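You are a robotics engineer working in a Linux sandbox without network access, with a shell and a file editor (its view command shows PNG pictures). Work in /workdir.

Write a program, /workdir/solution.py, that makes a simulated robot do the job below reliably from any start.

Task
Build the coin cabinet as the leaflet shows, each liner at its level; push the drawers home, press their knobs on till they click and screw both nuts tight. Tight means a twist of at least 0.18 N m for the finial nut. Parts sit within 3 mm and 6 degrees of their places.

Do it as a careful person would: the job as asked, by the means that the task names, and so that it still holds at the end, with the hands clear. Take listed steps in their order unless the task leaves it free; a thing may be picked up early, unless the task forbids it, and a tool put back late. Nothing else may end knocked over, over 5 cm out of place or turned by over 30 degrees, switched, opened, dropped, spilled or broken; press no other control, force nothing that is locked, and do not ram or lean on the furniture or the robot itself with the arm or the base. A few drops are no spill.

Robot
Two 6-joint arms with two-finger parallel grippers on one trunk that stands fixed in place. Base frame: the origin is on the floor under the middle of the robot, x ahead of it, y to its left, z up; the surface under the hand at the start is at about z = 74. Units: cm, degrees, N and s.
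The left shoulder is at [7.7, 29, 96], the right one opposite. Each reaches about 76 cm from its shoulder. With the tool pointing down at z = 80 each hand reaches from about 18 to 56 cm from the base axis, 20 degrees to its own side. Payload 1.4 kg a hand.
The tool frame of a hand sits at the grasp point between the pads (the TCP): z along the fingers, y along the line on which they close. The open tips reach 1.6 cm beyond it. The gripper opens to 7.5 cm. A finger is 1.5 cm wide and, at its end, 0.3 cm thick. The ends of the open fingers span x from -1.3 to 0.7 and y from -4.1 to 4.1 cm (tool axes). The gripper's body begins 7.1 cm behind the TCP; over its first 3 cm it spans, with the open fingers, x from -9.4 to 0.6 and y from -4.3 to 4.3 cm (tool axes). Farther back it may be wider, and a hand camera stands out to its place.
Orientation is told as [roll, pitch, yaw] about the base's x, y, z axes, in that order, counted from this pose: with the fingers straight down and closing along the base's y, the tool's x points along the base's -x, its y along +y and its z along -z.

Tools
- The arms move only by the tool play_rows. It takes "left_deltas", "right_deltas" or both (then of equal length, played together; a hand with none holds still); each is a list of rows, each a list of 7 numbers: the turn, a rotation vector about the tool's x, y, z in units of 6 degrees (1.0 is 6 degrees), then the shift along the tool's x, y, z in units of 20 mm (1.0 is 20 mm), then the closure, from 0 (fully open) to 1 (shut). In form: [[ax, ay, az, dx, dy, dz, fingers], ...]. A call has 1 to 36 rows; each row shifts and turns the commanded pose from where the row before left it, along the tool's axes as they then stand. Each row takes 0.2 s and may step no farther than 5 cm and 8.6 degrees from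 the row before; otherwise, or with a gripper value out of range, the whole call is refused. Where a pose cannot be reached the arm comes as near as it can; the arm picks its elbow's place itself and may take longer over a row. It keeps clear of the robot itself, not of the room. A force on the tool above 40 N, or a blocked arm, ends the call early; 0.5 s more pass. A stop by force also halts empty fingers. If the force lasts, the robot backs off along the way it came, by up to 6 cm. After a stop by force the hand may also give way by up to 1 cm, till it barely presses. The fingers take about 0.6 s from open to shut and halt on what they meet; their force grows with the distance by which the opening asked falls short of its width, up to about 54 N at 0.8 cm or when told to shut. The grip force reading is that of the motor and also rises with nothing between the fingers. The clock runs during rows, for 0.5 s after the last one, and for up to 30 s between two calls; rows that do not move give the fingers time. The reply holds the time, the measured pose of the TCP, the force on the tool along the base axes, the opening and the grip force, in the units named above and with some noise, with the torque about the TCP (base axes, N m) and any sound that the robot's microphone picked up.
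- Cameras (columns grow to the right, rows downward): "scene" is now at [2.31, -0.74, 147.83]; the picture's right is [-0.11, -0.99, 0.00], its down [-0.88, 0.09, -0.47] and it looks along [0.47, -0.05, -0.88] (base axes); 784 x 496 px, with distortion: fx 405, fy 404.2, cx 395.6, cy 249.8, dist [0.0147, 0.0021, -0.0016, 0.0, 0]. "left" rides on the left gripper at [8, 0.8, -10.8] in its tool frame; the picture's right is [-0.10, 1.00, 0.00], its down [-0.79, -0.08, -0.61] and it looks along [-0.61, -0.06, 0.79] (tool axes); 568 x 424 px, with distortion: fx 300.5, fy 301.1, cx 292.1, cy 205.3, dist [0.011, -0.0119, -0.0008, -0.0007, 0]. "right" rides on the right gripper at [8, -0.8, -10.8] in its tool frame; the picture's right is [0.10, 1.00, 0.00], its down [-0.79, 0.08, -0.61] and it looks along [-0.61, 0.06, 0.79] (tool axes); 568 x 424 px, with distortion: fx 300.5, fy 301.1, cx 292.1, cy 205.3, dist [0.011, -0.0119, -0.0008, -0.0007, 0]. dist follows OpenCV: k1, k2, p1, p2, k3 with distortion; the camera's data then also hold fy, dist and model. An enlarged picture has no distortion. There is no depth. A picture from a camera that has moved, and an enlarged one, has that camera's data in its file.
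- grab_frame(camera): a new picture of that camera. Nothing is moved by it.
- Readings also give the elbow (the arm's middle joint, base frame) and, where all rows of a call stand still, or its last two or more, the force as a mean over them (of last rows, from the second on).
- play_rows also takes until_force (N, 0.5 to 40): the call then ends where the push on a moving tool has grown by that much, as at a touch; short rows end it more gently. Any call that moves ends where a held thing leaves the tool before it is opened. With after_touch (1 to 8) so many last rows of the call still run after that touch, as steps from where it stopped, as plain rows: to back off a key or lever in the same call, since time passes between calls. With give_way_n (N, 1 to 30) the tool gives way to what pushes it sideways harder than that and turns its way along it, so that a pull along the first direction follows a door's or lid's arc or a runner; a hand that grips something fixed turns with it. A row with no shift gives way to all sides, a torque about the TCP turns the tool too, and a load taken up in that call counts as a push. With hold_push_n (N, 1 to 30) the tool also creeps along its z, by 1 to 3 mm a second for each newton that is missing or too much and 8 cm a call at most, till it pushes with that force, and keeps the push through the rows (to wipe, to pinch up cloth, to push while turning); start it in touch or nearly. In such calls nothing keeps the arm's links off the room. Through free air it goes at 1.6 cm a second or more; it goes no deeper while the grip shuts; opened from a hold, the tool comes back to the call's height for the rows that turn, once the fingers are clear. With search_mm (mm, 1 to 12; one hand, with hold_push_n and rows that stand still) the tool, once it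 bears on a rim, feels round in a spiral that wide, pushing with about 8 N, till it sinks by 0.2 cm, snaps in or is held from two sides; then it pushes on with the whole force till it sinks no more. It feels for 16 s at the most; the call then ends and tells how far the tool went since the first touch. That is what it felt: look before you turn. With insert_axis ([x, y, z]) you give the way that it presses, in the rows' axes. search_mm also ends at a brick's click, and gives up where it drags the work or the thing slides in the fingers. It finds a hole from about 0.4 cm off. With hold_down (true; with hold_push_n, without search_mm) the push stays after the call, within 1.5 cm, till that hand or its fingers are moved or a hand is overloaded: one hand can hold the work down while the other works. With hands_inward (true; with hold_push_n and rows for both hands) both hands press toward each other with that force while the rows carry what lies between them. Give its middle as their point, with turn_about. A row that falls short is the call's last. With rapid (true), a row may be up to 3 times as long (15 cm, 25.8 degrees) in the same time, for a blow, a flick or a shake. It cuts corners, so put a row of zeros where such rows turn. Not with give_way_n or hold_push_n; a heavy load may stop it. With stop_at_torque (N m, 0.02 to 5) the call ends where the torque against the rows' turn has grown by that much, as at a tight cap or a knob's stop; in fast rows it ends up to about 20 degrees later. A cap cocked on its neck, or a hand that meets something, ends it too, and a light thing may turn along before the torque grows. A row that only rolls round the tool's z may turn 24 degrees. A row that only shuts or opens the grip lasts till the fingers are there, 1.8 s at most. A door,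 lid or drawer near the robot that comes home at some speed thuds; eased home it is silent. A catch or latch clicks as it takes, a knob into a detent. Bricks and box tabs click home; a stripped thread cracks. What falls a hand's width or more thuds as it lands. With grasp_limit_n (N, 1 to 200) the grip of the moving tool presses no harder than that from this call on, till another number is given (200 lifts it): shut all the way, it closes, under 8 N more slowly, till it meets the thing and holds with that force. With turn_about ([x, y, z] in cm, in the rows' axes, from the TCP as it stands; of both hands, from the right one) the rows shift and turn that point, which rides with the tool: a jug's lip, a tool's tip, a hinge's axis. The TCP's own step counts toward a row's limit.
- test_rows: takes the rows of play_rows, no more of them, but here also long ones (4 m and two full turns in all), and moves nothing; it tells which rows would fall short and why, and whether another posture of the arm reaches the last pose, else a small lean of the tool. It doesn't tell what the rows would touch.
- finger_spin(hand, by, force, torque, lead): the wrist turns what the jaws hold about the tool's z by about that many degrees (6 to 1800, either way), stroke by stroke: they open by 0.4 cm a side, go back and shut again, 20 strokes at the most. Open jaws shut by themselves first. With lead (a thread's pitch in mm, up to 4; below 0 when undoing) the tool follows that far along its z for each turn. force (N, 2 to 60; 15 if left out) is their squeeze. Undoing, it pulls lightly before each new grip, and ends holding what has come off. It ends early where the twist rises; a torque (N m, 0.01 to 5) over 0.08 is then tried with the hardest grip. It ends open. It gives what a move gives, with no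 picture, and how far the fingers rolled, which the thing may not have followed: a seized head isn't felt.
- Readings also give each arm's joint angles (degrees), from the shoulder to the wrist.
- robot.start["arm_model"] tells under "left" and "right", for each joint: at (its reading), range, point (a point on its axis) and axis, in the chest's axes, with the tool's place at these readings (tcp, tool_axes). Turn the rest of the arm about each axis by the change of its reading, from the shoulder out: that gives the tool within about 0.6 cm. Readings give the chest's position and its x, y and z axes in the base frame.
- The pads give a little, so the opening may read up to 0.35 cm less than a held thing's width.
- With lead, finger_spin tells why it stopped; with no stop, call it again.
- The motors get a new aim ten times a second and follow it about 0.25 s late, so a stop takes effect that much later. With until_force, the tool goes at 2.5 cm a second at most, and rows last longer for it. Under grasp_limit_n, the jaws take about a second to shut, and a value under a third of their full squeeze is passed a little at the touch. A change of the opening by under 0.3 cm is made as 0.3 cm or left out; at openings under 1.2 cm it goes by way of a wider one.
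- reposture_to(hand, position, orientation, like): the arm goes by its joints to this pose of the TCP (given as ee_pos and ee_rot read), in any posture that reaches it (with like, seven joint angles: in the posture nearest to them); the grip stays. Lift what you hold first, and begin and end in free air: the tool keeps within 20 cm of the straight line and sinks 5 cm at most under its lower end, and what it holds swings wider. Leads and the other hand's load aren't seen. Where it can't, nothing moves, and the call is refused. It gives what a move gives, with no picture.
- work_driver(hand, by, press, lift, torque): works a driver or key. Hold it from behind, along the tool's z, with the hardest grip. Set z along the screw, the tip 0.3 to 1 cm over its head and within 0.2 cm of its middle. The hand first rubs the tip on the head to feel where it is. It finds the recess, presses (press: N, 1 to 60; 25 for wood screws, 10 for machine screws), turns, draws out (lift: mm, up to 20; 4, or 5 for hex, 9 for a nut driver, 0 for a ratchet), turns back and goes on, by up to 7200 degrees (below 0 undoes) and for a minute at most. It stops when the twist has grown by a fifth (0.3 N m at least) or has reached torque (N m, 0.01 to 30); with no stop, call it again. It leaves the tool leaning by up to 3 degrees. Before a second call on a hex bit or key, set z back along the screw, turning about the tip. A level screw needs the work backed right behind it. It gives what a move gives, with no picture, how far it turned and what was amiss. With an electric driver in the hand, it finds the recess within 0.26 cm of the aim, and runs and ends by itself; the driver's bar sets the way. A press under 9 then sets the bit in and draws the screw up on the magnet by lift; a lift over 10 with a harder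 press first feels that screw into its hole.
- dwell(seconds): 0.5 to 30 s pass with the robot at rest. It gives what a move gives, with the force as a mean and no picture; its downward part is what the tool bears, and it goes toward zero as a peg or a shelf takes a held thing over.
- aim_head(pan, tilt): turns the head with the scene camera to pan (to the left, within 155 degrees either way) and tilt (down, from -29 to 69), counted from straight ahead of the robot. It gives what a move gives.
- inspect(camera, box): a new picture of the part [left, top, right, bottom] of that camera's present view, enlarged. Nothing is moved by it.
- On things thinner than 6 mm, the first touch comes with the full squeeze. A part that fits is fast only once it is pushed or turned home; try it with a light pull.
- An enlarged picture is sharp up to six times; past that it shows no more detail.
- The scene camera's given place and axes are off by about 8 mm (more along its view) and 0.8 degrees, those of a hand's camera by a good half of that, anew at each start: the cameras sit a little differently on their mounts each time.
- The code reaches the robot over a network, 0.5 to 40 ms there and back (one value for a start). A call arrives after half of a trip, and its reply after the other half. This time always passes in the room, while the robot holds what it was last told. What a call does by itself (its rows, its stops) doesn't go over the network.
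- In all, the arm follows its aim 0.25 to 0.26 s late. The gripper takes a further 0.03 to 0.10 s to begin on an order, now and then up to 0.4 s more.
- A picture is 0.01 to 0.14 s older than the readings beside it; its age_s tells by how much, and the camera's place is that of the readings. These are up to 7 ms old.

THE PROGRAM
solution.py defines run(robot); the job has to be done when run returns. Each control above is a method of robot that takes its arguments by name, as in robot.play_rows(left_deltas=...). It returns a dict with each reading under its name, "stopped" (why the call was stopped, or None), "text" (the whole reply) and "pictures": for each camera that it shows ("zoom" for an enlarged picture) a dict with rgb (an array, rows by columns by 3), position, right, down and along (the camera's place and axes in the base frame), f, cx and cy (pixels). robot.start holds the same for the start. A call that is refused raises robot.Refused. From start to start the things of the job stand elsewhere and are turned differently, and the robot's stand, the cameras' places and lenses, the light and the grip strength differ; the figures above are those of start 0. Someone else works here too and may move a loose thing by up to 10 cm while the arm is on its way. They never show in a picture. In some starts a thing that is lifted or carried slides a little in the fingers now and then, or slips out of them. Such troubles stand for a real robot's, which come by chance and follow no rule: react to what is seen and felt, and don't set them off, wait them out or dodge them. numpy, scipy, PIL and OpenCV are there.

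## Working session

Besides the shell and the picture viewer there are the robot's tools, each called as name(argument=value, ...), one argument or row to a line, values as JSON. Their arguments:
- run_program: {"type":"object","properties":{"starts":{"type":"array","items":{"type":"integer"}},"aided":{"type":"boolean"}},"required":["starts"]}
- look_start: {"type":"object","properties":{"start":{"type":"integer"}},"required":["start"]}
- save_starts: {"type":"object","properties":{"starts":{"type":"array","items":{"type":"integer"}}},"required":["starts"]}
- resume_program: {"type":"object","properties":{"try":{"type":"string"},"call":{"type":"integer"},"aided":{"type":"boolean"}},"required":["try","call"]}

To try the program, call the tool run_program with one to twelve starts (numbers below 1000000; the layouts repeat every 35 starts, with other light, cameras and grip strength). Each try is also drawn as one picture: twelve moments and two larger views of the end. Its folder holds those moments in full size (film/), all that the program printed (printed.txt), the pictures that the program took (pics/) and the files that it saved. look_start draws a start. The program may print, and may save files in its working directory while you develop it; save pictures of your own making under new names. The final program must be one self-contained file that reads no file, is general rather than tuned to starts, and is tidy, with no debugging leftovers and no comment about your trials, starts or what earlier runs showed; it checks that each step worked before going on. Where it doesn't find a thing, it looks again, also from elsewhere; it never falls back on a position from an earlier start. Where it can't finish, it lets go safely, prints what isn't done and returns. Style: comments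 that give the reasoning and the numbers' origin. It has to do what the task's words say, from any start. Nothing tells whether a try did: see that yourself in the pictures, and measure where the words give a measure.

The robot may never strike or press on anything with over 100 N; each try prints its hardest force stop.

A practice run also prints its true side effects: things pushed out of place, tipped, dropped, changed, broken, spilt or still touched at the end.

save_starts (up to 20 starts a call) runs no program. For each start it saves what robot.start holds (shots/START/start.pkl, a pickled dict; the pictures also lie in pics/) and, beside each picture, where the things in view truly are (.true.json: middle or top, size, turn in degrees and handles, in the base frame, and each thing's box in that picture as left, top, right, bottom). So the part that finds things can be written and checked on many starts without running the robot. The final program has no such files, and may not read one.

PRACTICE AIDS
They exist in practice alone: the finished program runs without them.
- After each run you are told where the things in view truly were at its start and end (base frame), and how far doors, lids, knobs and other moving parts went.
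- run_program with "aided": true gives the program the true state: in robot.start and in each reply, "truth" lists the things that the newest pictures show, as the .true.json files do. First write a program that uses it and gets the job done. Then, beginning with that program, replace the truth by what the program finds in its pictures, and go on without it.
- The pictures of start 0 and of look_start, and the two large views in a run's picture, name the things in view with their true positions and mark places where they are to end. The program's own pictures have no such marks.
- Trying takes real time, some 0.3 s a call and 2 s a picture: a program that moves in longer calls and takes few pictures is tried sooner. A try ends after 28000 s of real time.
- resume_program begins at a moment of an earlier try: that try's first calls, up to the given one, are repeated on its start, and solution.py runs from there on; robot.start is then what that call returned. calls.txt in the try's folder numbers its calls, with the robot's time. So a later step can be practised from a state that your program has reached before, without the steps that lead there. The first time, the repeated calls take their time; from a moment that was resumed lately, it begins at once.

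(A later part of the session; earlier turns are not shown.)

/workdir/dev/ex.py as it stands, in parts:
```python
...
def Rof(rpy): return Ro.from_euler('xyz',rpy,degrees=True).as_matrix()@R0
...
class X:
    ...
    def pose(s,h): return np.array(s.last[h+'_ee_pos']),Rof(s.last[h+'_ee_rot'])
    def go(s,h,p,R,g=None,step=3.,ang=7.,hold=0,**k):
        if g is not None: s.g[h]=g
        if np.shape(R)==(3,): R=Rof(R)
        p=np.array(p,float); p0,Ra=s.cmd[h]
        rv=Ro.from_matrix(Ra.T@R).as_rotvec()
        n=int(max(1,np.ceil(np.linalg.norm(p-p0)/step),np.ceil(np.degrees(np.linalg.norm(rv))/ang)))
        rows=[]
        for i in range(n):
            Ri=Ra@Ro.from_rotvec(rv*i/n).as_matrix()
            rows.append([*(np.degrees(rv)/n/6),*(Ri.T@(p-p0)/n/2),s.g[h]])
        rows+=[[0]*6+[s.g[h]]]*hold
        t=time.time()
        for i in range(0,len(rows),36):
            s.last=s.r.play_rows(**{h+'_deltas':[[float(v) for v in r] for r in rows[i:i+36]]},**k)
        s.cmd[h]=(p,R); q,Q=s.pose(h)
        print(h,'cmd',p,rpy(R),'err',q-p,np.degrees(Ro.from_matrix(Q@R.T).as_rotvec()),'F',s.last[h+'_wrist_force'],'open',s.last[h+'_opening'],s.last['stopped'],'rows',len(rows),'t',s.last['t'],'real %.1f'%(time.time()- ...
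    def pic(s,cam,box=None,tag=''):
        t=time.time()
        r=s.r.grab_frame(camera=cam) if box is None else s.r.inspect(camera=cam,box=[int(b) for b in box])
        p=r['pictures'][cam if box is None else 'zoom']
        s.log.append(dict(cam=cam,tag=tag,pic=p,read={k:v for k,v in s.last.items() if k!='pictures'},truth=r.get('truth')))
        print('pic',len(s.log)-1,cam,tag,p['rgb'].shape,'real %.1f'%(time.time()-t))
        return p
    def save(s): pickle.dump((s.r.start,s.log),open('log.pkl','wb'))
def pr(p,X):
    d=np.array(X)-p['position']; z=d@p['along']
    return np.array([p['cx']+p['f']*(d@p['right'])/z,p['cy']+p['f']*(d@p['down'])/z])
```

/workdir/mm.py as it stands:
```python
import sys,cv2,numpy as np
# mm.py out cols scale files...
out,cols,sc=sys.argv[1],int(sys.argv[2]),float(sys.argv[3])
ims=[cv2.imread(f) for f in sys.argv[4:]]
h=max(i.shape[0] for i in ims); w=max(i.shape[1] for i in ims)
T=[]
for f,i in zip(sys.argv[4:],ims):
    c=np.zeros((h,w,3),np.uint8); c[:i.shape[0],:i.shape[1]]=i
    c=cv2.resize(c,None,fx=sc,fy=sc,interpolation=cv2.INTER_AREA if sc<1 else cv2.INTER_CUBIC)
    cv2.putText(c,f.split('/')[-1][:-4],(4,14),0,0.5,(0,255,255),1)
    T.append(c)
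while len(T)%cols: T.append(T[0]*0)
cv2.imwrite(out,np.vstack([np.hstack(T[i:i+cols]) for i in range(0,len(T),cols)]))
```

View /workdir/v/a.png

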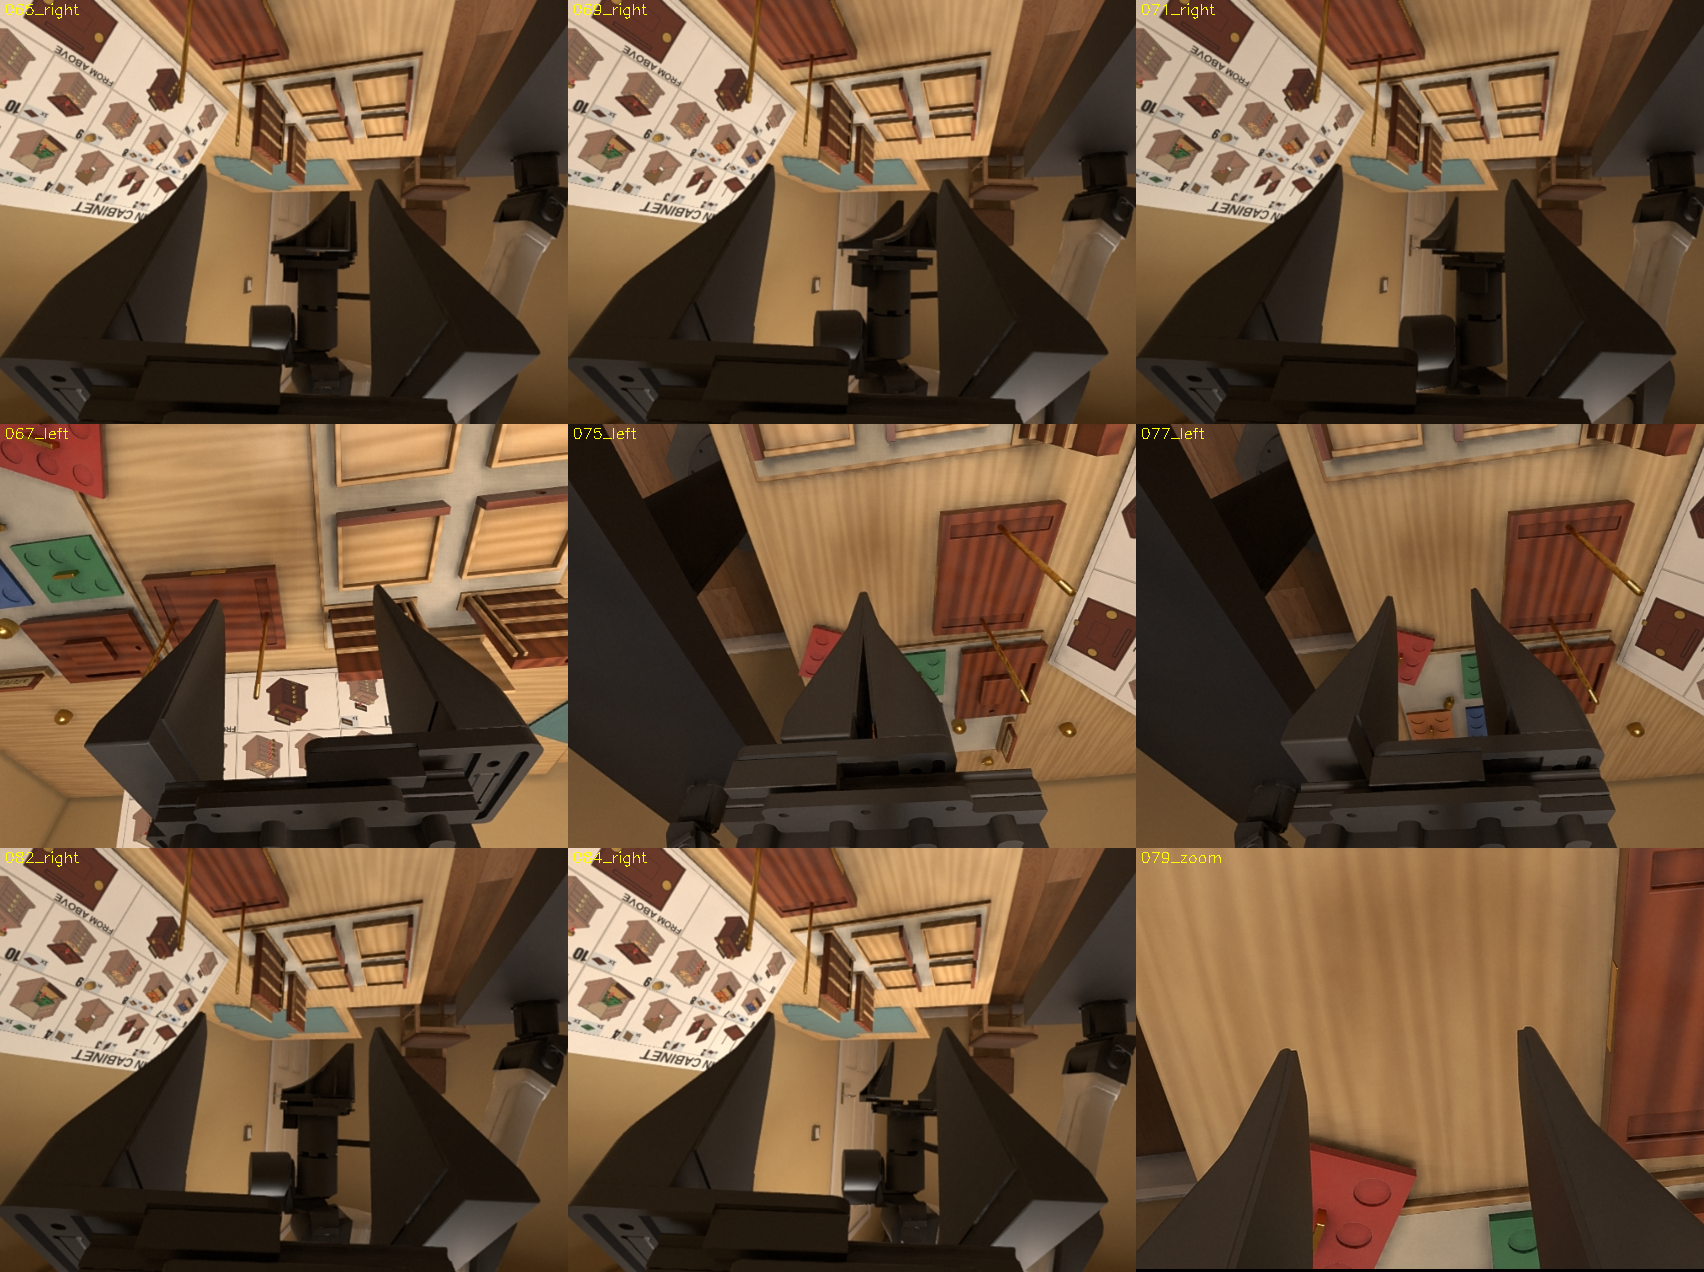

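View /workdir/runs/005_start0/film.png

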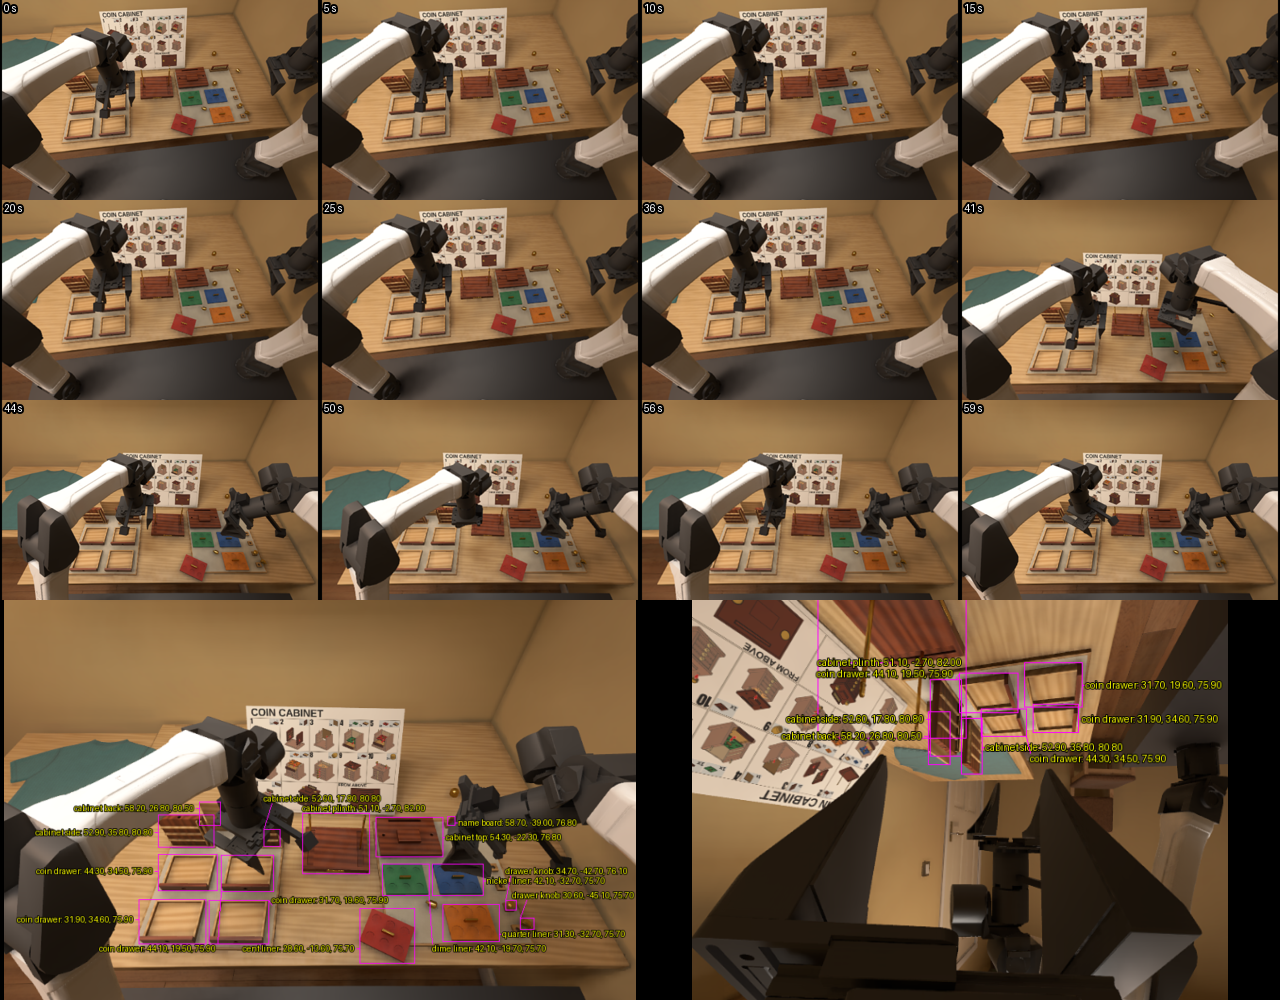

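```bash
cd /workdir; python3 - <<'E'
s=open('dev/ex.py').read()
s=s.replace("        s.cmd[h]=(p,R); q,Q=s.pose(h)\n","""        s.cmd[h]=(p,R); q,Q=s.pose(h)
        extra={k:v for k,v in s.last.items() if k not in s.r.start and k not in('truth',) and 'joints allow' not in k}
        if extra: print('   EXTRA',extra)
        if np.linalg.norm(q-p)>1 or np.degrees(Ro.from_matrix(Q@R.T).magnitude())>3: s.cmd[h]=(q,Q)
""")
open('dev/ex.py','w').write(s)
E
cat dev/ex.py > solution.py; cat >> solution.py <<'E'
def run(robot):
    x=X(robot)
    x.go('left',[24,48,103],[0,0,0])
    x.last=robot.aim_head(pan=0,tilt=58)
    p=x.pic('scene',tag='all')
    def z(P,w=65,tag=''):
        c=pr(p,P); x.pic('scene',[c[0]-w,c[1]-w*0.63,c[0]+w,c[1]+w*0.63],tag=tag)
    for P in ([51,-2.7,78],[54,-22,76],[53,18,80],[53,36,80],[58,27,81],[44,19.5,76],[32,19.5,76],[57,-39,76],[37,-42,76],[42,-19.7,76],[31,-32,76],[29,-14,76]): z(P)
    # gripper silhouettes
    x.go('left',[32,8,98],[0,0,0])
    def Rx(a): return Ro.from_euler('x',a,degrees=True).as_matrix()
    def Ry(a): return Ro.from_euler('y',a,degrees=True).as_matrix()
    for g in (0,1):
        x.go('left',[36,0,100],Ry(-55)@Rof([0,0,-90]),g=g,hold=3); z([31,-2,104],110,'grip side')
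        x.go('left',[36,0,100],Ry(-55)@Rof([0,0,0]),g=g,hold=3); z([31,0,104],110,'grip back')
    x.go('left',[36,12,98],[0,0,0],g=0,hold=3)
    rng=np.random.default_rng(0)
    for P,r in [([36,19,86],[0,0,0]),([34,19,81],[0,0,0]),([34,34,82],[0,0,10]),([40,27,90],[0,0,0]),([40,27,86],[0,-20,0]),([45,27,95],[0,0,0]),([53,18,93],[0,0,0]),([53,30,93],[0,0,-40]),([53,25,93],[0,0,-80]),([50,25,95],[0,0,45]),([40,25,92],[0,0,60]),([30,25,90],[0,0,80]),([30,25,90],[0,0,-60]),([30,25,90],[20,0,0]),([30,25,90],[-20,0,0]),([30,25,90],[0,15,0]),([25,35,90],[0,0,0]),([25,20,88],[0,0,0]),([35,10,95],[0,0,0]),([42,-2,94],[0,-10,0]),([52,-2,94],[0,-10,0]),([50,2,96],[0,0,-60]),([38,-2,96],[0,0,0]),([38,-2,84],[0,-10,0]),([36,0,80],[0,-30,0]),([32,0,92],[0,0,-30]),([32,-10,90],[0,0,-30])]:
        x.go('left',P,r); x.pic('left',tag='cal')
    x.go('left',[30,10,98],[0,0,0]); x.go('left',[24,48,103],[0,0,0])
    for P,r in [([34,-33,86],[0,0,0]),([34,-33,80],[0,0,0]),([44,-20,82],[0,0,0]),([44,-32,82],[0,0,0]),([36,-43,81],[0,0,0]),([45,-42,84],[0,0,0]),([53,-40,83],[0,0,0]),([53,-35,83],[0,-20,0]),([56,-22,88],[0,0,0]),([50,-22,86],[0,0,0]),([52,-22,90],[0,0,60]),([45,-22,92],[0,0,90]),([45,-30,90],[0,0,-60]),([35,-30,90],[0,0,-90]),([35,-30,90],[20,0,0]),([35,-30,90],[-20,0,0]),([35,-30,90],[0,15,0]),([28,-20,88],[0,0,0]),([28,-20,88],[0,0,70]),([35,-5,92],[0,0,30]),([42,-2,94],[0,-10,0]),([50,-4,95],[0,0,60]),([38,-2,95],[0,0,0]),([38,-2,84],[0,-10,0]),([36,0,80],[0,-30,0]),([36,10,90],[0,0,20])]:
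        x.go('right',P,r); x.pic('right',tag='cal')
    x.save()
E
```

```text
(no output)
```

run_program(
  starts=[0],
  aided=true,
)

```text
start 0: the program ran to its end; ended at 118 s after 133 calls; force stops 0; side effects: none; picture: runs/006_start0/film.png
truly, at the start (base frame, cm): cabinet plinth middle [51.1, -2.7, 82.0], turned -92.0 degrees; cabinet side middle [52.9, 35.8, 80.8], turned 179.0 degrees; cabinet side middle [52.6, 17.8, 80.8], turned 179.0 degrees; cabinet back middle [58.2, 26.8, 80.5], turned -91.0 degrees; coin drawer middle [31.9, 34.6, 75.9], turned -91.0 degrees; dime liner middle [42.1, -19.7, 75.7], turned -90.0 degrees; coin drawer middle [31.7, 19.6, 75.9], turned -91.0 degrees; cent liner middle [28.6, -13.6, 75.7], turned -116.0 degrees; coin drawer middle [44.3, 34.5, 75.9], turned -91.0 degrees; nickel liner middle [42.1, -32.7, 75.7], turned -90.0 degrees; coin drawer middle [44.1, 19.5, 75.9], turned -91.0 degrees; quarter liner middle [31.3, -32.7, 75.7], turned -90.0 degrees; cabinet top middle [54.3, -22.3, 76.8], turned -90.0 degrees; name board middle [58.7, -39.0, 76.8], turned -90.0 degrees; drawer knob middle [30.6, -45.1, 75.7], turned -134.0 degrees; drawer knob middle [34.7, -42.7, 76.1], turned -90.0 degrees
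truly, at the end (base frame, cm): cabinet plinth middle [51.1, -2.7, 82.0], turned -92.0 degrees; cabinet side middle [52.9, 35.8, 80.8], turned 179.0 degrees; cabinet side middle [52.6, 17.8, 80.8], turned 179.0 degrees; cabinet back middle [58.2, 26.8, 80.5], turned -91.0 degrees; coin drawer middle [31.9, 34.6, 75.9], turned -91.0 degrees; dime liner middle [42.1, -19.7, 75.7], turned -90.0 degrees; coin drawer middle [31.7, 19.6, 75.9], turned -91.0 degrees; cent liner middle [28.6, -13.6, 75.7], turned -116.0 degrees; coin drawer middle [44.3, 34.5, 75.9], turned -91.0 degrees; nickel liner middle [42.1, -32.7, 75.7], turned -90.0 degrees; coin drawer middle [44.1, 19.5, 75.9], turned -91.0 degrees; quarter liner middle [31.3, -32.7, 75.7], turned -90.0 degrees; cabinet top middle [54.3, -22.3, 76.8], turned -90.0 degrees; name board middle [58.7, -39.0, 76.8], turned -90.0 degrees; drawer knob middle [30.6, -45.1, 75.7], turned -134.0 degrees; drawer knob middle [34.7, -42.7, 76.1], turned -90.0 degrees
) real 0.3
right cmd [ 35. -30.  90.] [20.  0.  0.] err [-0.03  0.42 -0.1 ] [-0.5  0.3 -0.6] F [0.4, 0.8, -0.8] open 7.5 None rows 14 t 100.2 real 0.9
pic 58 right cal (424, 568, 3) real 0.4
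right cmd [ 35. -30.  90.] [-20.   0.   0.] err [-0.11  0.44 -0.05] [-0.   0.5  0.1] F [-3.7, -1.4, 0.2] open 7.5 None rows 6 t 102.1 real 0.5
pic 59 right cal (424, 568, 3) real 0.5
right cmd [ 35. -30.  90.] [ 0. 15.  0.] err [-0.18  0.37  0.02] [-0.77  0.01 -0.59] F [-4.4, 0.6, -0.2] open 7.5 None rows 4 t 103.5 real 0.4
pic 60 right cal (424, 568, 3) real 0.3
right cmd [ 28. -20.  88.] [0. 0. 0.] err [-0.17  0.5  -0.07] [ 0.   0.8 -0.2] F [2.5, 0.5, 0.6] open 7.5 None rows 5 t 105.0 real 0.4
pic 61 right cal (424, 568, 3) real 0.3
right cmd [ 28. -20.  88.] [ 0.  0. 70.] err [-0.26  0.56 -0.06] [-0.35  0.77 -0.7 ] F [0.6, -0.2, 0.3] open 7.5 None rows 11 t 107.7 real 0.7
pic 62 right cal (424, 568, 3) real 0.5
right cmd [35. -5. 92.] [ 0.  0. 30.] err [ 0.13  0.28 -0.17] [-0.2   0.35 -0.1 ] F [2.7, 2.4, 2.1] open 7.5 None rows 6 t 109.6 real 0.5
pic 63 right cal (424, 568, 3) real 0.4
right cmd [42. -2. 94.] [  0. -10.   0.] err [-0.09  0.42 -0.02] [-0.1   0.5   0.18] F [-6.5, -4.3, -0.9] open 7.5 None rows 5 t 111.1 real 0.4
pic 64 right cal (424, 568, 3) real 0.3
   EXTRA {'right hand out of reach, approached as far as the arm can': 'row 3 (row 3: joint 4 at its end (1 is at the shoulder); short by 1.0 cm and 7.0 degrees)'}
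right cmd [50. -4. 95.] [ 0.  0. 60.] err [-6.41  1.8  -0.92] [  3.91  -7.21 -47.2 ] F [3.0, 2.2, 0.9] open 7.5 None rows 9 t 112.2 real 0.3
pic 65 right cal (424, 568, 3) real 1.6
right cmd [38. -2. 95.] [0. 0. 0.] err [ 0.29 -0.19 -0.34] [-0.4  0.4  0.5] F [5.4, 4.1, 1.4] open 7.5 None rows 3 t 113.4 real 0.3
pic 66 right cal (424, 568, 3) real 0.4
right cmd [38. -2. 84.] [  0. -10.   0.] err [-0.04 -0.15 -0.28] [-0.1   0.8   0.58] F [4.4, 3.7, -0.2] open 7.5 None rows 4 t 114.9 real 0.5
pic 67 right cal (424, 568, 3) real 0.3
right cmd [36.  0. 80.] [  0. -30.   0.] err [-0.05 -0.04 -0.29] [-0.   0.7  0.5] F [3.0, 2.9, -1.2] open 7.5 None rows 3 t 116.2 real 0.3
pic 68 right cal (424, 568, 3) real 0.3
   EXTRA {'right hand out of reach, approached as far as the arm can': 'row 6 (row 6: joint 4 at its end (1 is at the shoulder); short by 2.4 cm and 6.0 degrees)'}
right cmd [36. 10. 90.] [ 0.  0. 20.] err [ 0.27 -1.73 -1.69] [ 1.19 -5.19 -3.32] F [-2.7, -4.8, -0.1] open 7.5 None rows 6 t 117.9 real 0.4
pic 69 right cal (424, 568, 3) real 0.3
```

```bash
cd /workdir; D=$(ls -d runs/* | tail -1); echo $D; grep -v ^pic $D/printed.txt | cut -c1-400 | grep -B1 -A1 EXTRA; ls $D/pics | grep png | tr '\n' ' '
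```

```text
runs/006_start0
left cmd [32.  8. 98.] [0. 0. 0.] err [ 0.09 -0.34  0.02] [-0.3  0.1 -0.2] F [-3.4, 2.8, -2.1] open 7.5 None rows 14 t 7.9 real 0.8
   EXTRA {'left_mean force': [0.97, -2.12, -0.15], 'right_mean force': [-0.68, 0.0, -0.11]}
left cmd [ 36.   0. 100.] [ 55.   0. -90.] err [ 0.06 -0.14 -0.24] [-0.   0.3  0.2] F [0.5, -1.7, -1.0] open 7.5 None rows 18 t 12.0 real 1.1
   EXTRA {'left_mean force': [1.2, -4.06, 0.69], 'right_mean force': [-0.59, -0.19, -0.32]}
left cmd [ 36.   0. 100.] [  0. -55.   0.] err [ 0.06  0.03 -0.15] [ 0.63 -0.2   0.1 ] F [1.1, -3.9, 0.5] open 7.5 None rows 16 t 15.8 real 1.0
   EXTRA {'left_mean force': [0.41, -1.72, 1.0], 'right_mean force': [-0.17, 0.03, -0.19]}
left cmd [ 36.   0. 100.] [ 55.   0. -90.] err [ 0.01  0.   -0.05] [-0.2  0.3 -0. ] F [0.9, -2.2, 0.8] open 0.0 None rows 16 t 19.5 real 1.0
   EXTRA {'left_mean force': [0.6, -2.49, 0.11], 'right_mean force': [-0.3, -0.08, 0.02]}
left cmd [ 36.   0. 100.] [  0. -55.   0.] err [-0.07  0.06 -0.12] [ 0.63 -0.2   0.  ] F [1.2, -1.8, 0.1] open 0.0 None rows 16 t 23.3 real 1.0
   EXTRA {'left_mean force': [-3.77, 2.0, -1.57], 'right_mean force': [-0.04, 0.28, -0.11]}
left cmd [36. 12. 98.] [0. 0. 0.] err [ 0.09 -0.02  0.21] [ 0.3 -0.3  0.4] F [-3.8, 1.6, -0.7] open 7.48 None rows 11 t 26.1 real 0.7
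--
left cmd [45. 27. 95.] [0. 0. 0.] err [-0.2  -0.19  0.01] [0.4 0.1 0.2] F [-6.0, 0.9, -1.5] open 7.48 None rows 4 t 34.3 real 0.4
   EXTRA {'left hand out of reach, approached as far as the arm can': 'row 3 (row 3: joint 4 at its end (1 is at the shoulder); short by 2.3 cm and 0.0 degrees)'}
left cmd [53. 18. 93.] [0. 0. 0.] err [-4.81  5.24  1.08] [ 0.1 -0.1 -0.1] F [-5.1, 0.1, -1.4] open 7.48 None rows 5 t 35.4 real 0.4
   EXTRA {'left hand out of reach, approached as far as the arm can': 'row 2 (row 2: joint 4 at its end (1 is at the shoulder); short by 1.4 cm and 7.0 degrees)'}
left cmd [53. 30. 93.] [  0.   0. -40.] err [-4.23 -5.83  0.72] [-0.32 -0.75 33.6 ] F [-7.1, 0.3, -2.2] open 7.48 None rows 6 t 36.4 real 0.3
   EXTRA {'left hand out of reach, approached as far as the arm can': 'row 3 (row 3: joint 4 at its end (1 is at the shoulder); short by 0.5 cm and 7.0 degrees)'}
left cmd [53. 25. 93.] [  0.   0. -80.] err [-3.62 -0.46  0.34] [-0.67 -0.84 60.3 ] F [0.5, 0.3, 1.0] open 7.48 None rows 11 t 37.5 real 0.4
   EXTRA {'left hand out of reach, approached as far as the arm can': 'row 3 (row 3: joint 4 at its end (1 is at the shoulder); short by 0.5 cm and 6.0 degrees)'}
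left cmd [50. 25. 95.] [ 0.  0. 45.] err [-0.76 -0.5  -1.58] [  0.24  -1.01 -52.2 ] F [5.5, -0.4, 1.7] open 7.48 None rows 10 t 38.6 real 0.3
--
left cmd [42. -2. 94.] [  0. -10.   0.] err [-0.1  -0.02  0.15] [-0.49 -0.2   0.01] F [-3.8, 4.4, -1.1] open 7.48 None rows 5 t 59.2 real 0.4
   EXTRA {'left hand out of reach, approached as far as the arm can': 'row 1 (row 1: joint 4 at its end (1 is at the shoulder); short by 2.6 cm and 0.0 degrees)'}
left cmd [52. -2. 94.] [  0. -10.   0.] err [-10.07  -0.05   0.17] [-0.59 -0.3  -0.01] F [-4.7, 2.2, -1.7] open 7.48 None rows 4 t 59.9 real 0.2
   EXTRA {'left hand out of reach, approached as far as the arm can': 'row 1 (row 1: joint 4 at its end (1 is at the shoulder); short by 0.9 cm and 5.0 degrees)'}
left cmd [50.  2. 96.] [  0.   0. -60.] err [-7.97 -3.84 -1.98] [-5.47 -9.03 58.53] F [4.1, -3.3, 1.0] open 7.48 None rows 9 t 60.8 real 0.3
   EXTRA {'left hand out of reach, approached as far as the arm can': 'row 1 (row 1: joint 4 at its end (1 is at the shoulder); short by 1.7 cm and 4.0 degrees)'}
left cmd [38. -2. 96.] [0. 0. 0.] err [ 3.6   0.33 -1.91] [-0.02 -9.4  -1.49] F [-2.1, 0.4, -0.8] open 7.48 None rows 2 t 61.5 real 0.2
--
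left cmd [32.  0. 92.] [  0.   0. -30.] err [-0.05  0.23  0.02] [-0.63 -0.1   0.3 ] F [-5.2, 4.9, -1.7] open 7.48 None rows 7 t 66.0 real 0.6
   EXTRA {'left hand out of reach, approached as far as the arm can': 'row 4 (row 4: joint 4 at its end (1 is at the shoulder); short by 2.5 cm and 0.0 degrees)'}
left cmd [ 32. -10.  90.] [  0.   0. -30.] err [-0.2   2.49  0.69] [-0.72 -0.04 -0.3 ] F [-4.1, 4.6, -0.5] open 7.48 None rows 4 t 67.4 real 0.4
--
right cmd [ 53. -35.  83.] [  0. -20.   0.] err [ 0.08 -0.2  -0.09] [-0.28  0.3  -0.  ] F [5.3, -1.6, -0.6] open 7.5 None rows 3 t 83.8 real 0.4
   EXTRA {'right hand out of reach, approached as far as the arm can': 'row 4 (row 4: joint 4 at its end (1 is at the shoulder); short by 1.2 cm and 2.0 degrees)'}
right cmd [ 56. -22.  88.] [0. 0. 0.] err [-0.62 -3.96 -1.22] [ 0.31 -6.2   0.22] F [-2.9, 0.4, 0.2] open 7.5 None rows 5 t 85.1 real 0.4
--
right cmd [42. -2. 94.] [  0. -10.   0.] err [-0.09  0.42 -0.02] [-0.1   0.5   0.18] F [-6.5, -4.3, -0.9] open 7.5 None rows 5 t 111.1 real 0.4
   EXTRA {'right hand out of reach, approached as far as the arm can': 'row 3 (row 3: joint 4 at its end (1 is at the shoulder); short by 1.0 cm and 7.0 degrees)'}
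right cmd [50. -4. 95.] [ 0.  0. 60.] err [-6.41  1.8  -0.92] [  3.91  -7.21 -47.2 ] F [3.0, 2.2, 0.9] open 7.5 None rows 9 t 112.2 real 0.3
--
right cmd [36.  0. 80.] [  0. -30.   0.] err [-0.05 -0.04 -0.29] [-0.   0.7  0.5] F [3.0, 2.9, -1.2] open 7.5 None rows 3 t 116.2 real 0.3
   EXTRA {'right hand out of reach, approached as far as the arm can': 'row 6 (row 6: joint 4 at its end (1 is at the shoulder); short by 2.4 cm and 6.0 degrees)'}
right cmd [36. 10. 90.] [ 0.  0. 20.] err [ 0.27 -1.73 -1.69] [ 1.19 -5.19 -3.32] F [-2.7, -4.8, -0.1] open 7.5 None rows 6 t 117.9 real 0.4
000_left.png 000_right.png 000_scene.png 003_scene.png 004_zoom.png 005_zoom.png 006_zoom.png 007_zoom.png 008_zoom.png 009_zoom.png 010_zoom.png 011_zoom.png 012_zoom.png 013_zoom.png 014_zoom.png 015_zoom.png 019_zoom.png 021_zoom.png 024_zoom.png 026_zoom.png 030_left.png 032_left.png 034_left.png 037_left.png 039_left.png 041_left.png 043_left.png 045_left.png 048_left.png 050_left.png 052_left.png 055_left.png 057_left.png 060_left.png 062_left.png 064_left.png 066_left.png 069_left.png 071_left.png 073_left.png 075_left.png 077_left.png 080_left.png 082_left.png 084_left.png 086_left.png 089_left.png 094_right.png 096_right.png 098_right.png 101_right.png 103_right.png 105_right.png 107_right.png 110_right.png 112_right.png 114_right.png 117_right.png 119_right.png 122_right.png 124_right.png 126_right.png 129_right.png 131_right.png 133_right.png 136_right.png 138_right.png 140_right.png 142_right.png 144_right.png 147_right.png 149_right.png 151_right.png 
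```

```bash
cd /workdir; grep -E "^right cmd" runs/006_start0/printed.txt | cut -c1-130 | head -16; P=runs/006_start0/pics; python3 mm.py v/a.png 2 1 $P/019_zoom.png $P/021_zoom.png $P/024_zoom.png $P/026_zoom.png
```

```text
right cmd [ 34. -33.  86.] [0. 0. 0.] err [-0.04 -0.05  0.25] [-0.1 -0.2  0.3] F [0.3, 0.1, 0.2] open 7.5 None rows 7 t 74.4 real 
right cmd [ 34. -33.  80.] [0. 0. 0.] err [ 0.14 -0.11  0.18] [-0.1 -0.2  0.2] F [0.6, 0.6, 1.5] open 7.5 None rows 2 t 75.3 real 
right cmd [ 44. -20.  82.] [0. 0. 0.] err [ 0.01 -0.01 -0.16] [ 0.3 -0.2  0.1] F [-5.5, -1.0, 0.4] open 7.5 None rows 6 t 77.1 rea
right cmd [ 44. -32.  82.] [0. 0. 0.] err [-0.11  0.18 -0.33] [ 0.1  0.2 -0.5] F [4.1, -1.5, -0.6] open 7.5 None rows 4 t 78.4 rea
right cmd [ 36. -43.  81.] [0. 0. 0.] err [ 0.1  -0.27 -0.19] [-0.2  0.2 -0.5] F [3.5, -1.8, -1.8] open 7.5 None rows 5 t 80.1 rea
right cmd [ 45. -42.  84.] [0. 0. 0.] err [ 0.07 -0.19 -0.04] [-0.3 -0.2  0.1] F [-5.0, 1.9, -0.1] open 7.5 None rows 4 t 81.5 rea
right cmd [ 53. -40.  83.] [0. 0. 0.] err [0.18 0.1  0.1 ] [-0.2 -0.5  0.1] F [-3.1, 1.9, 1.4] open 7.5 None rows 3 t 82.6 real 0.
right cmd [ 53. -35.  83.] [  0. -20.   0.] err [ 0.08 -0.2  -0.09] [-0.28  0.3  -0.  ] F [5.3, -1.6, -0.6] open 7.5 None rows 3 t
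right cmd [ 56. -22.  88.] [0. 0. 0.] err [-0.62 -3.96 -1.22] [ 0.31 -6.2   0.22] F [-2.9, 0.4, 0.2] open 7.5 None rows 5 t 85.1 r
right cmd [ 50. -22.  86.] [0. 0. 0.] err [-0.16  0.   -0.32] [-0.4  0.8 -0.1] F [8.5, 0.7, 0.1] open 7.5 None rows 3 t 86.2 real 
right cmd [ 52. -22.  90.] [ 0.  0. 60.] err [-0.11  0.29 -0.26] [-0.3   0.29 -0.5 ] F [-6.1, -1.5, -0.9] open 7.5 None rows 9 t 8
right cmd [ 45. -22.  92.] [ 0.  0. 90.] err [-0.3   0.28 -0.36] [-0.3  0.7 -0.6] F [0.0, 0.3, 0.1] open 7.5 None rows 5 t 90.3 re
right cmd [ 45. -30.  90.] [  0.   0. -60.] err [-0.32  0.44 -0.16] [-0.31  0.74  0.  ] F [-5.3, 0.6, -0.1] open 7.5 None rows 22 
right cmd [ 35. -30.  90.] [  0.   0. -90.] err [-0.25  0.42 -0.36] [-0.3  0.6  0.2] F [2.8, 0.2, 0.4] open 7.5 None rows 5 t 96.8
right cmd [ 35. -30.  90.] [20.  0.  0.] err [-0.03  0.42 -0.1 ] [-0.5  0.3 -0.6] F [0.4, 0.8, -0.8] open 7.5 None rows 14 t 100.2
right cmd [ 35. -30.  90.] [-20.   0.   0.] err [-0.11  0.44 -0.05] [-0.   0.5  0.1] F [-3.7, -1.4, 0.2] open 7.5 None rows 6 t 10
```

View /workdir/v/a.png

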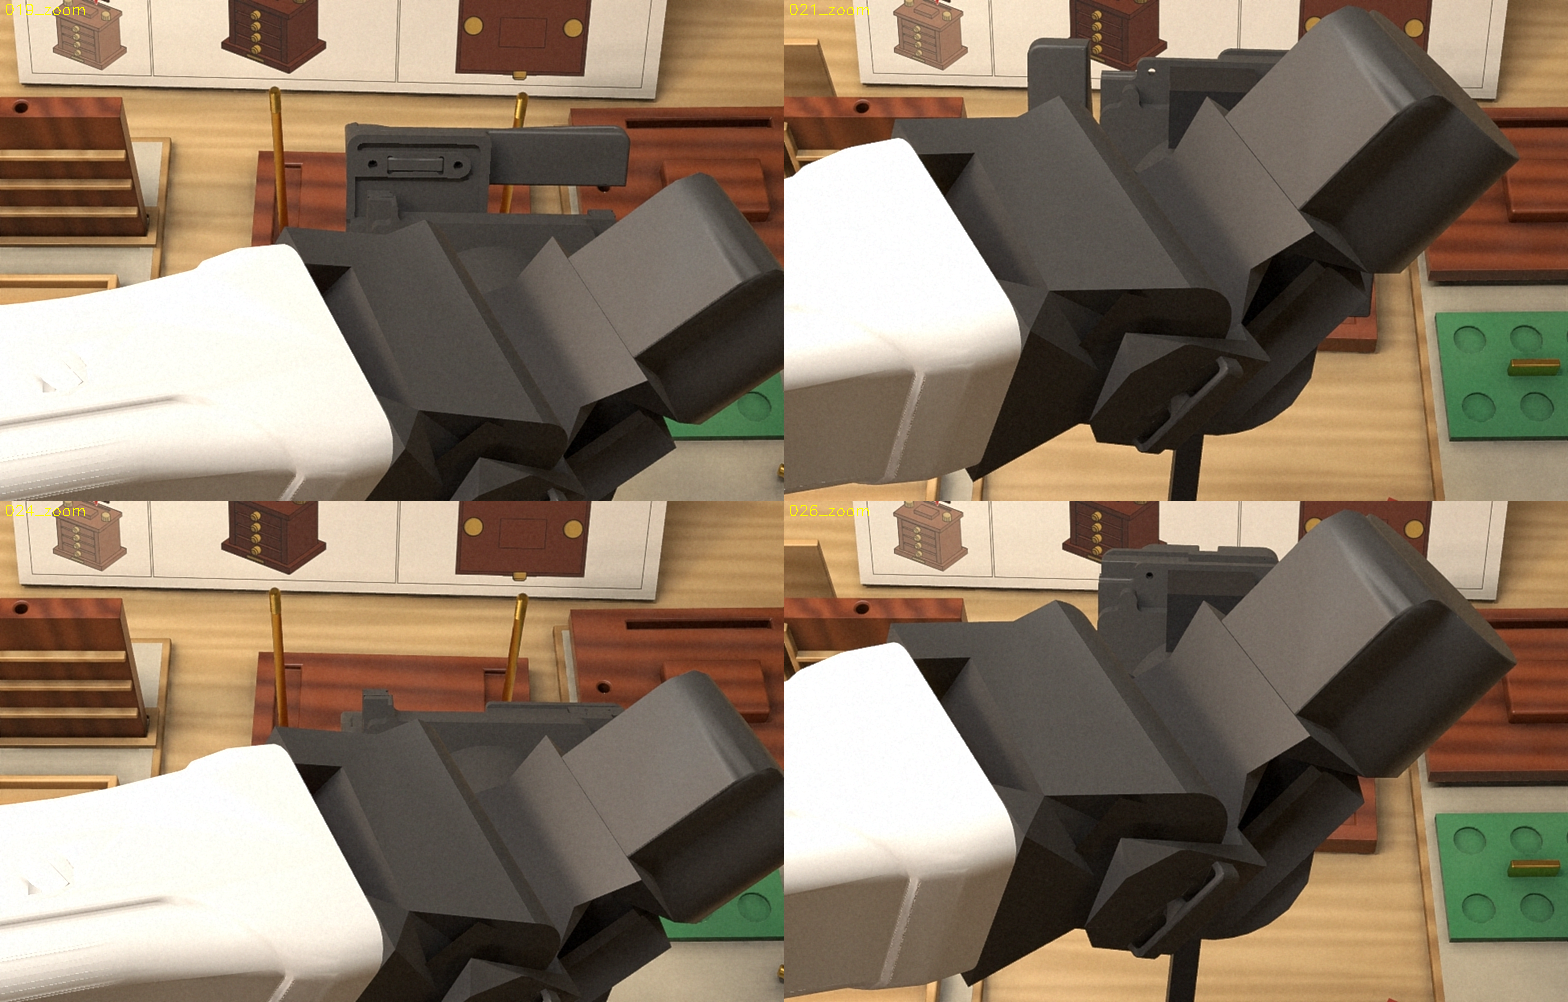

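```bash
cd /workdir; P=runs/006_start0/pics; python3 mm.py v/a.png 3 1 $P/032_left.png $P/039_left.png $P/043_left.png $P/082_left.png $P/096_right.png $P/101_right.png $P/107_right.png $P/112_right.png $P/147_right.png
```

```text
(no output)
```

View /workdir/v/a.png

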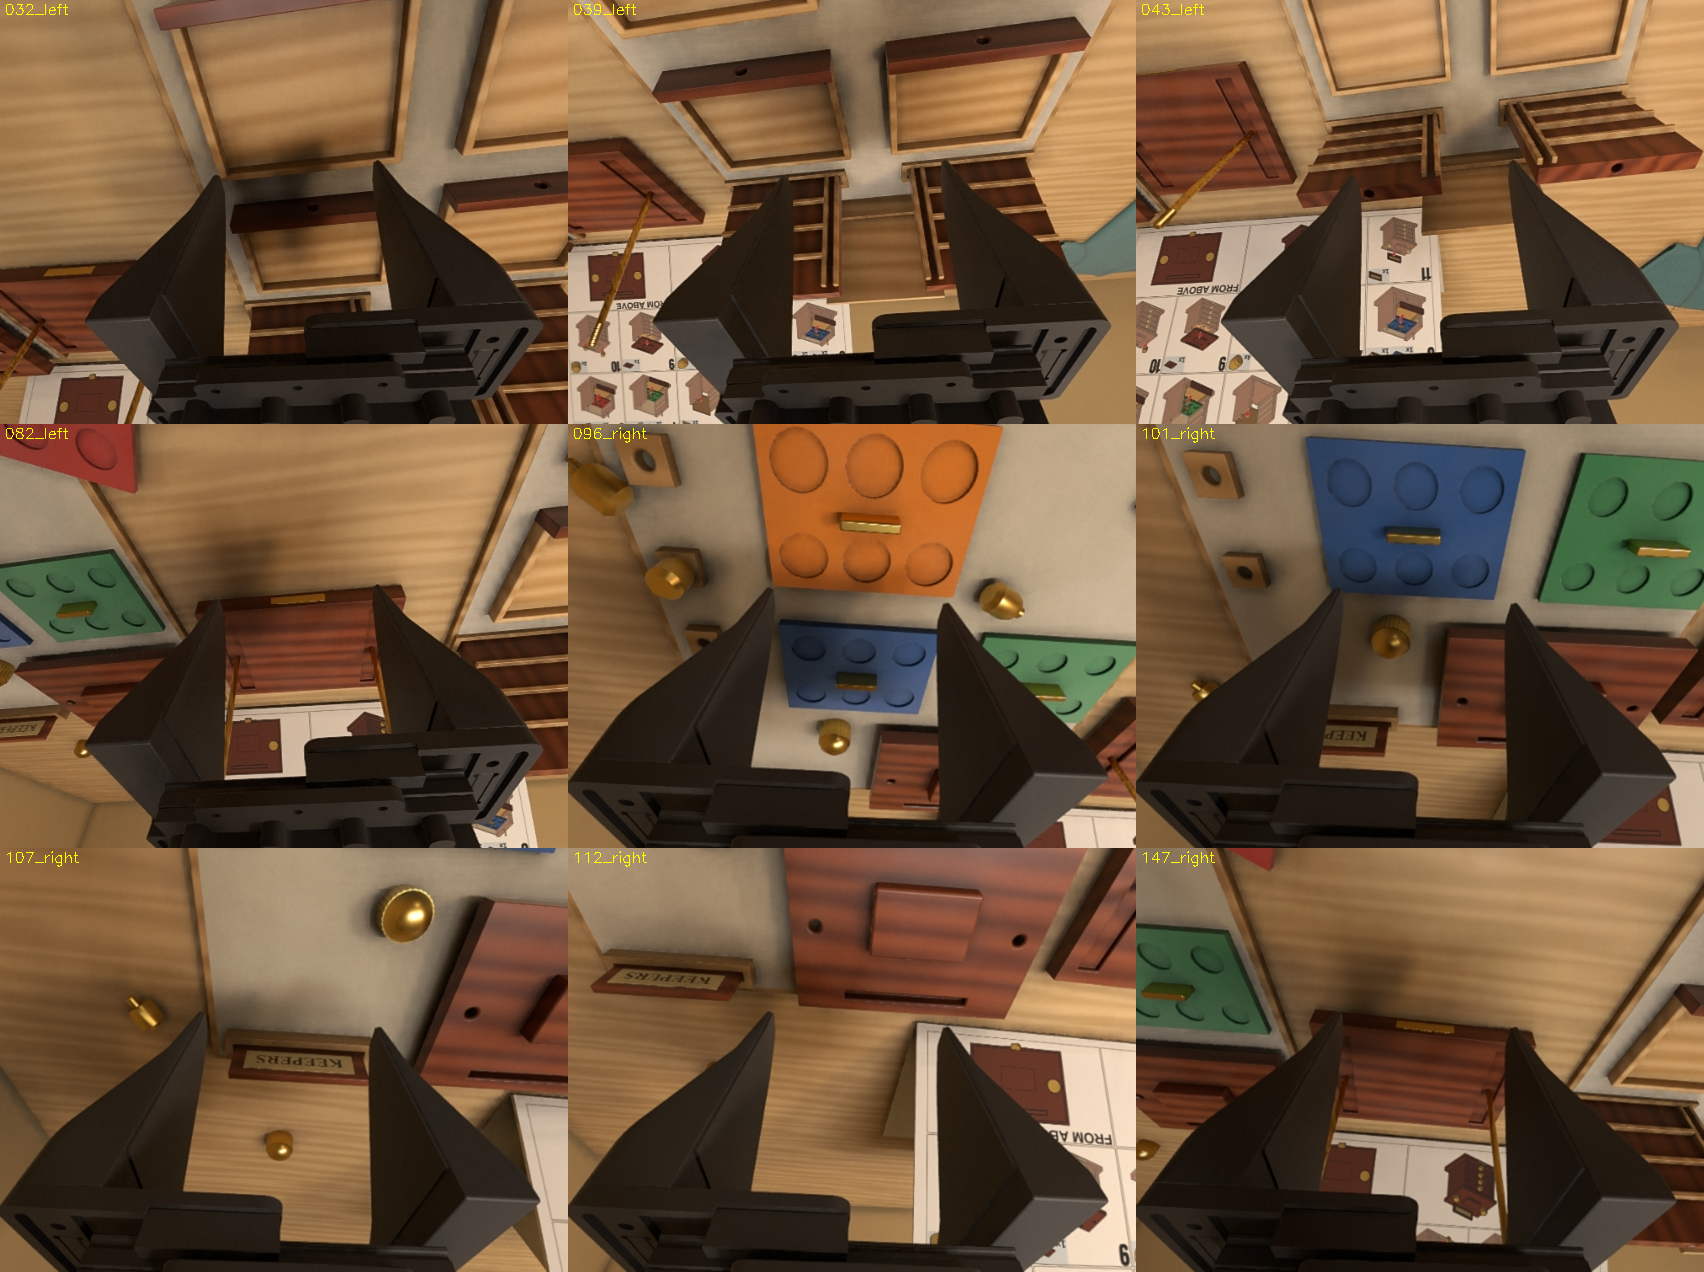

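```bash
cd /workdir; cat dev/ex.py > solution.py; cat >> solution.py <<'E'
def run(robot):
    x=X(robot)
    x.go('left',[22,48,103],[0,0,0])
    x.go('right',[20,-46,103],[0,0,0])
    x.last=robot.aim_head(pan=0,tilt=58)
    p=x.pic('scene',tag='all')
    for cx in range(110,784-80,170):
        for cy in (150,250,350):
            x.pic('scene',[cx-98,cy-62,cx+98,cy+62],tag='tile')
    for l in x.log: l['pic']['rgb']=cv2.imencode('.jpg',l['pic']['rgb'],[1,97])[1]
    x.save()
E
df -h /workdir | tail -1
```

```text
/dev/vda        252G  1.7G   80G   2% /
```

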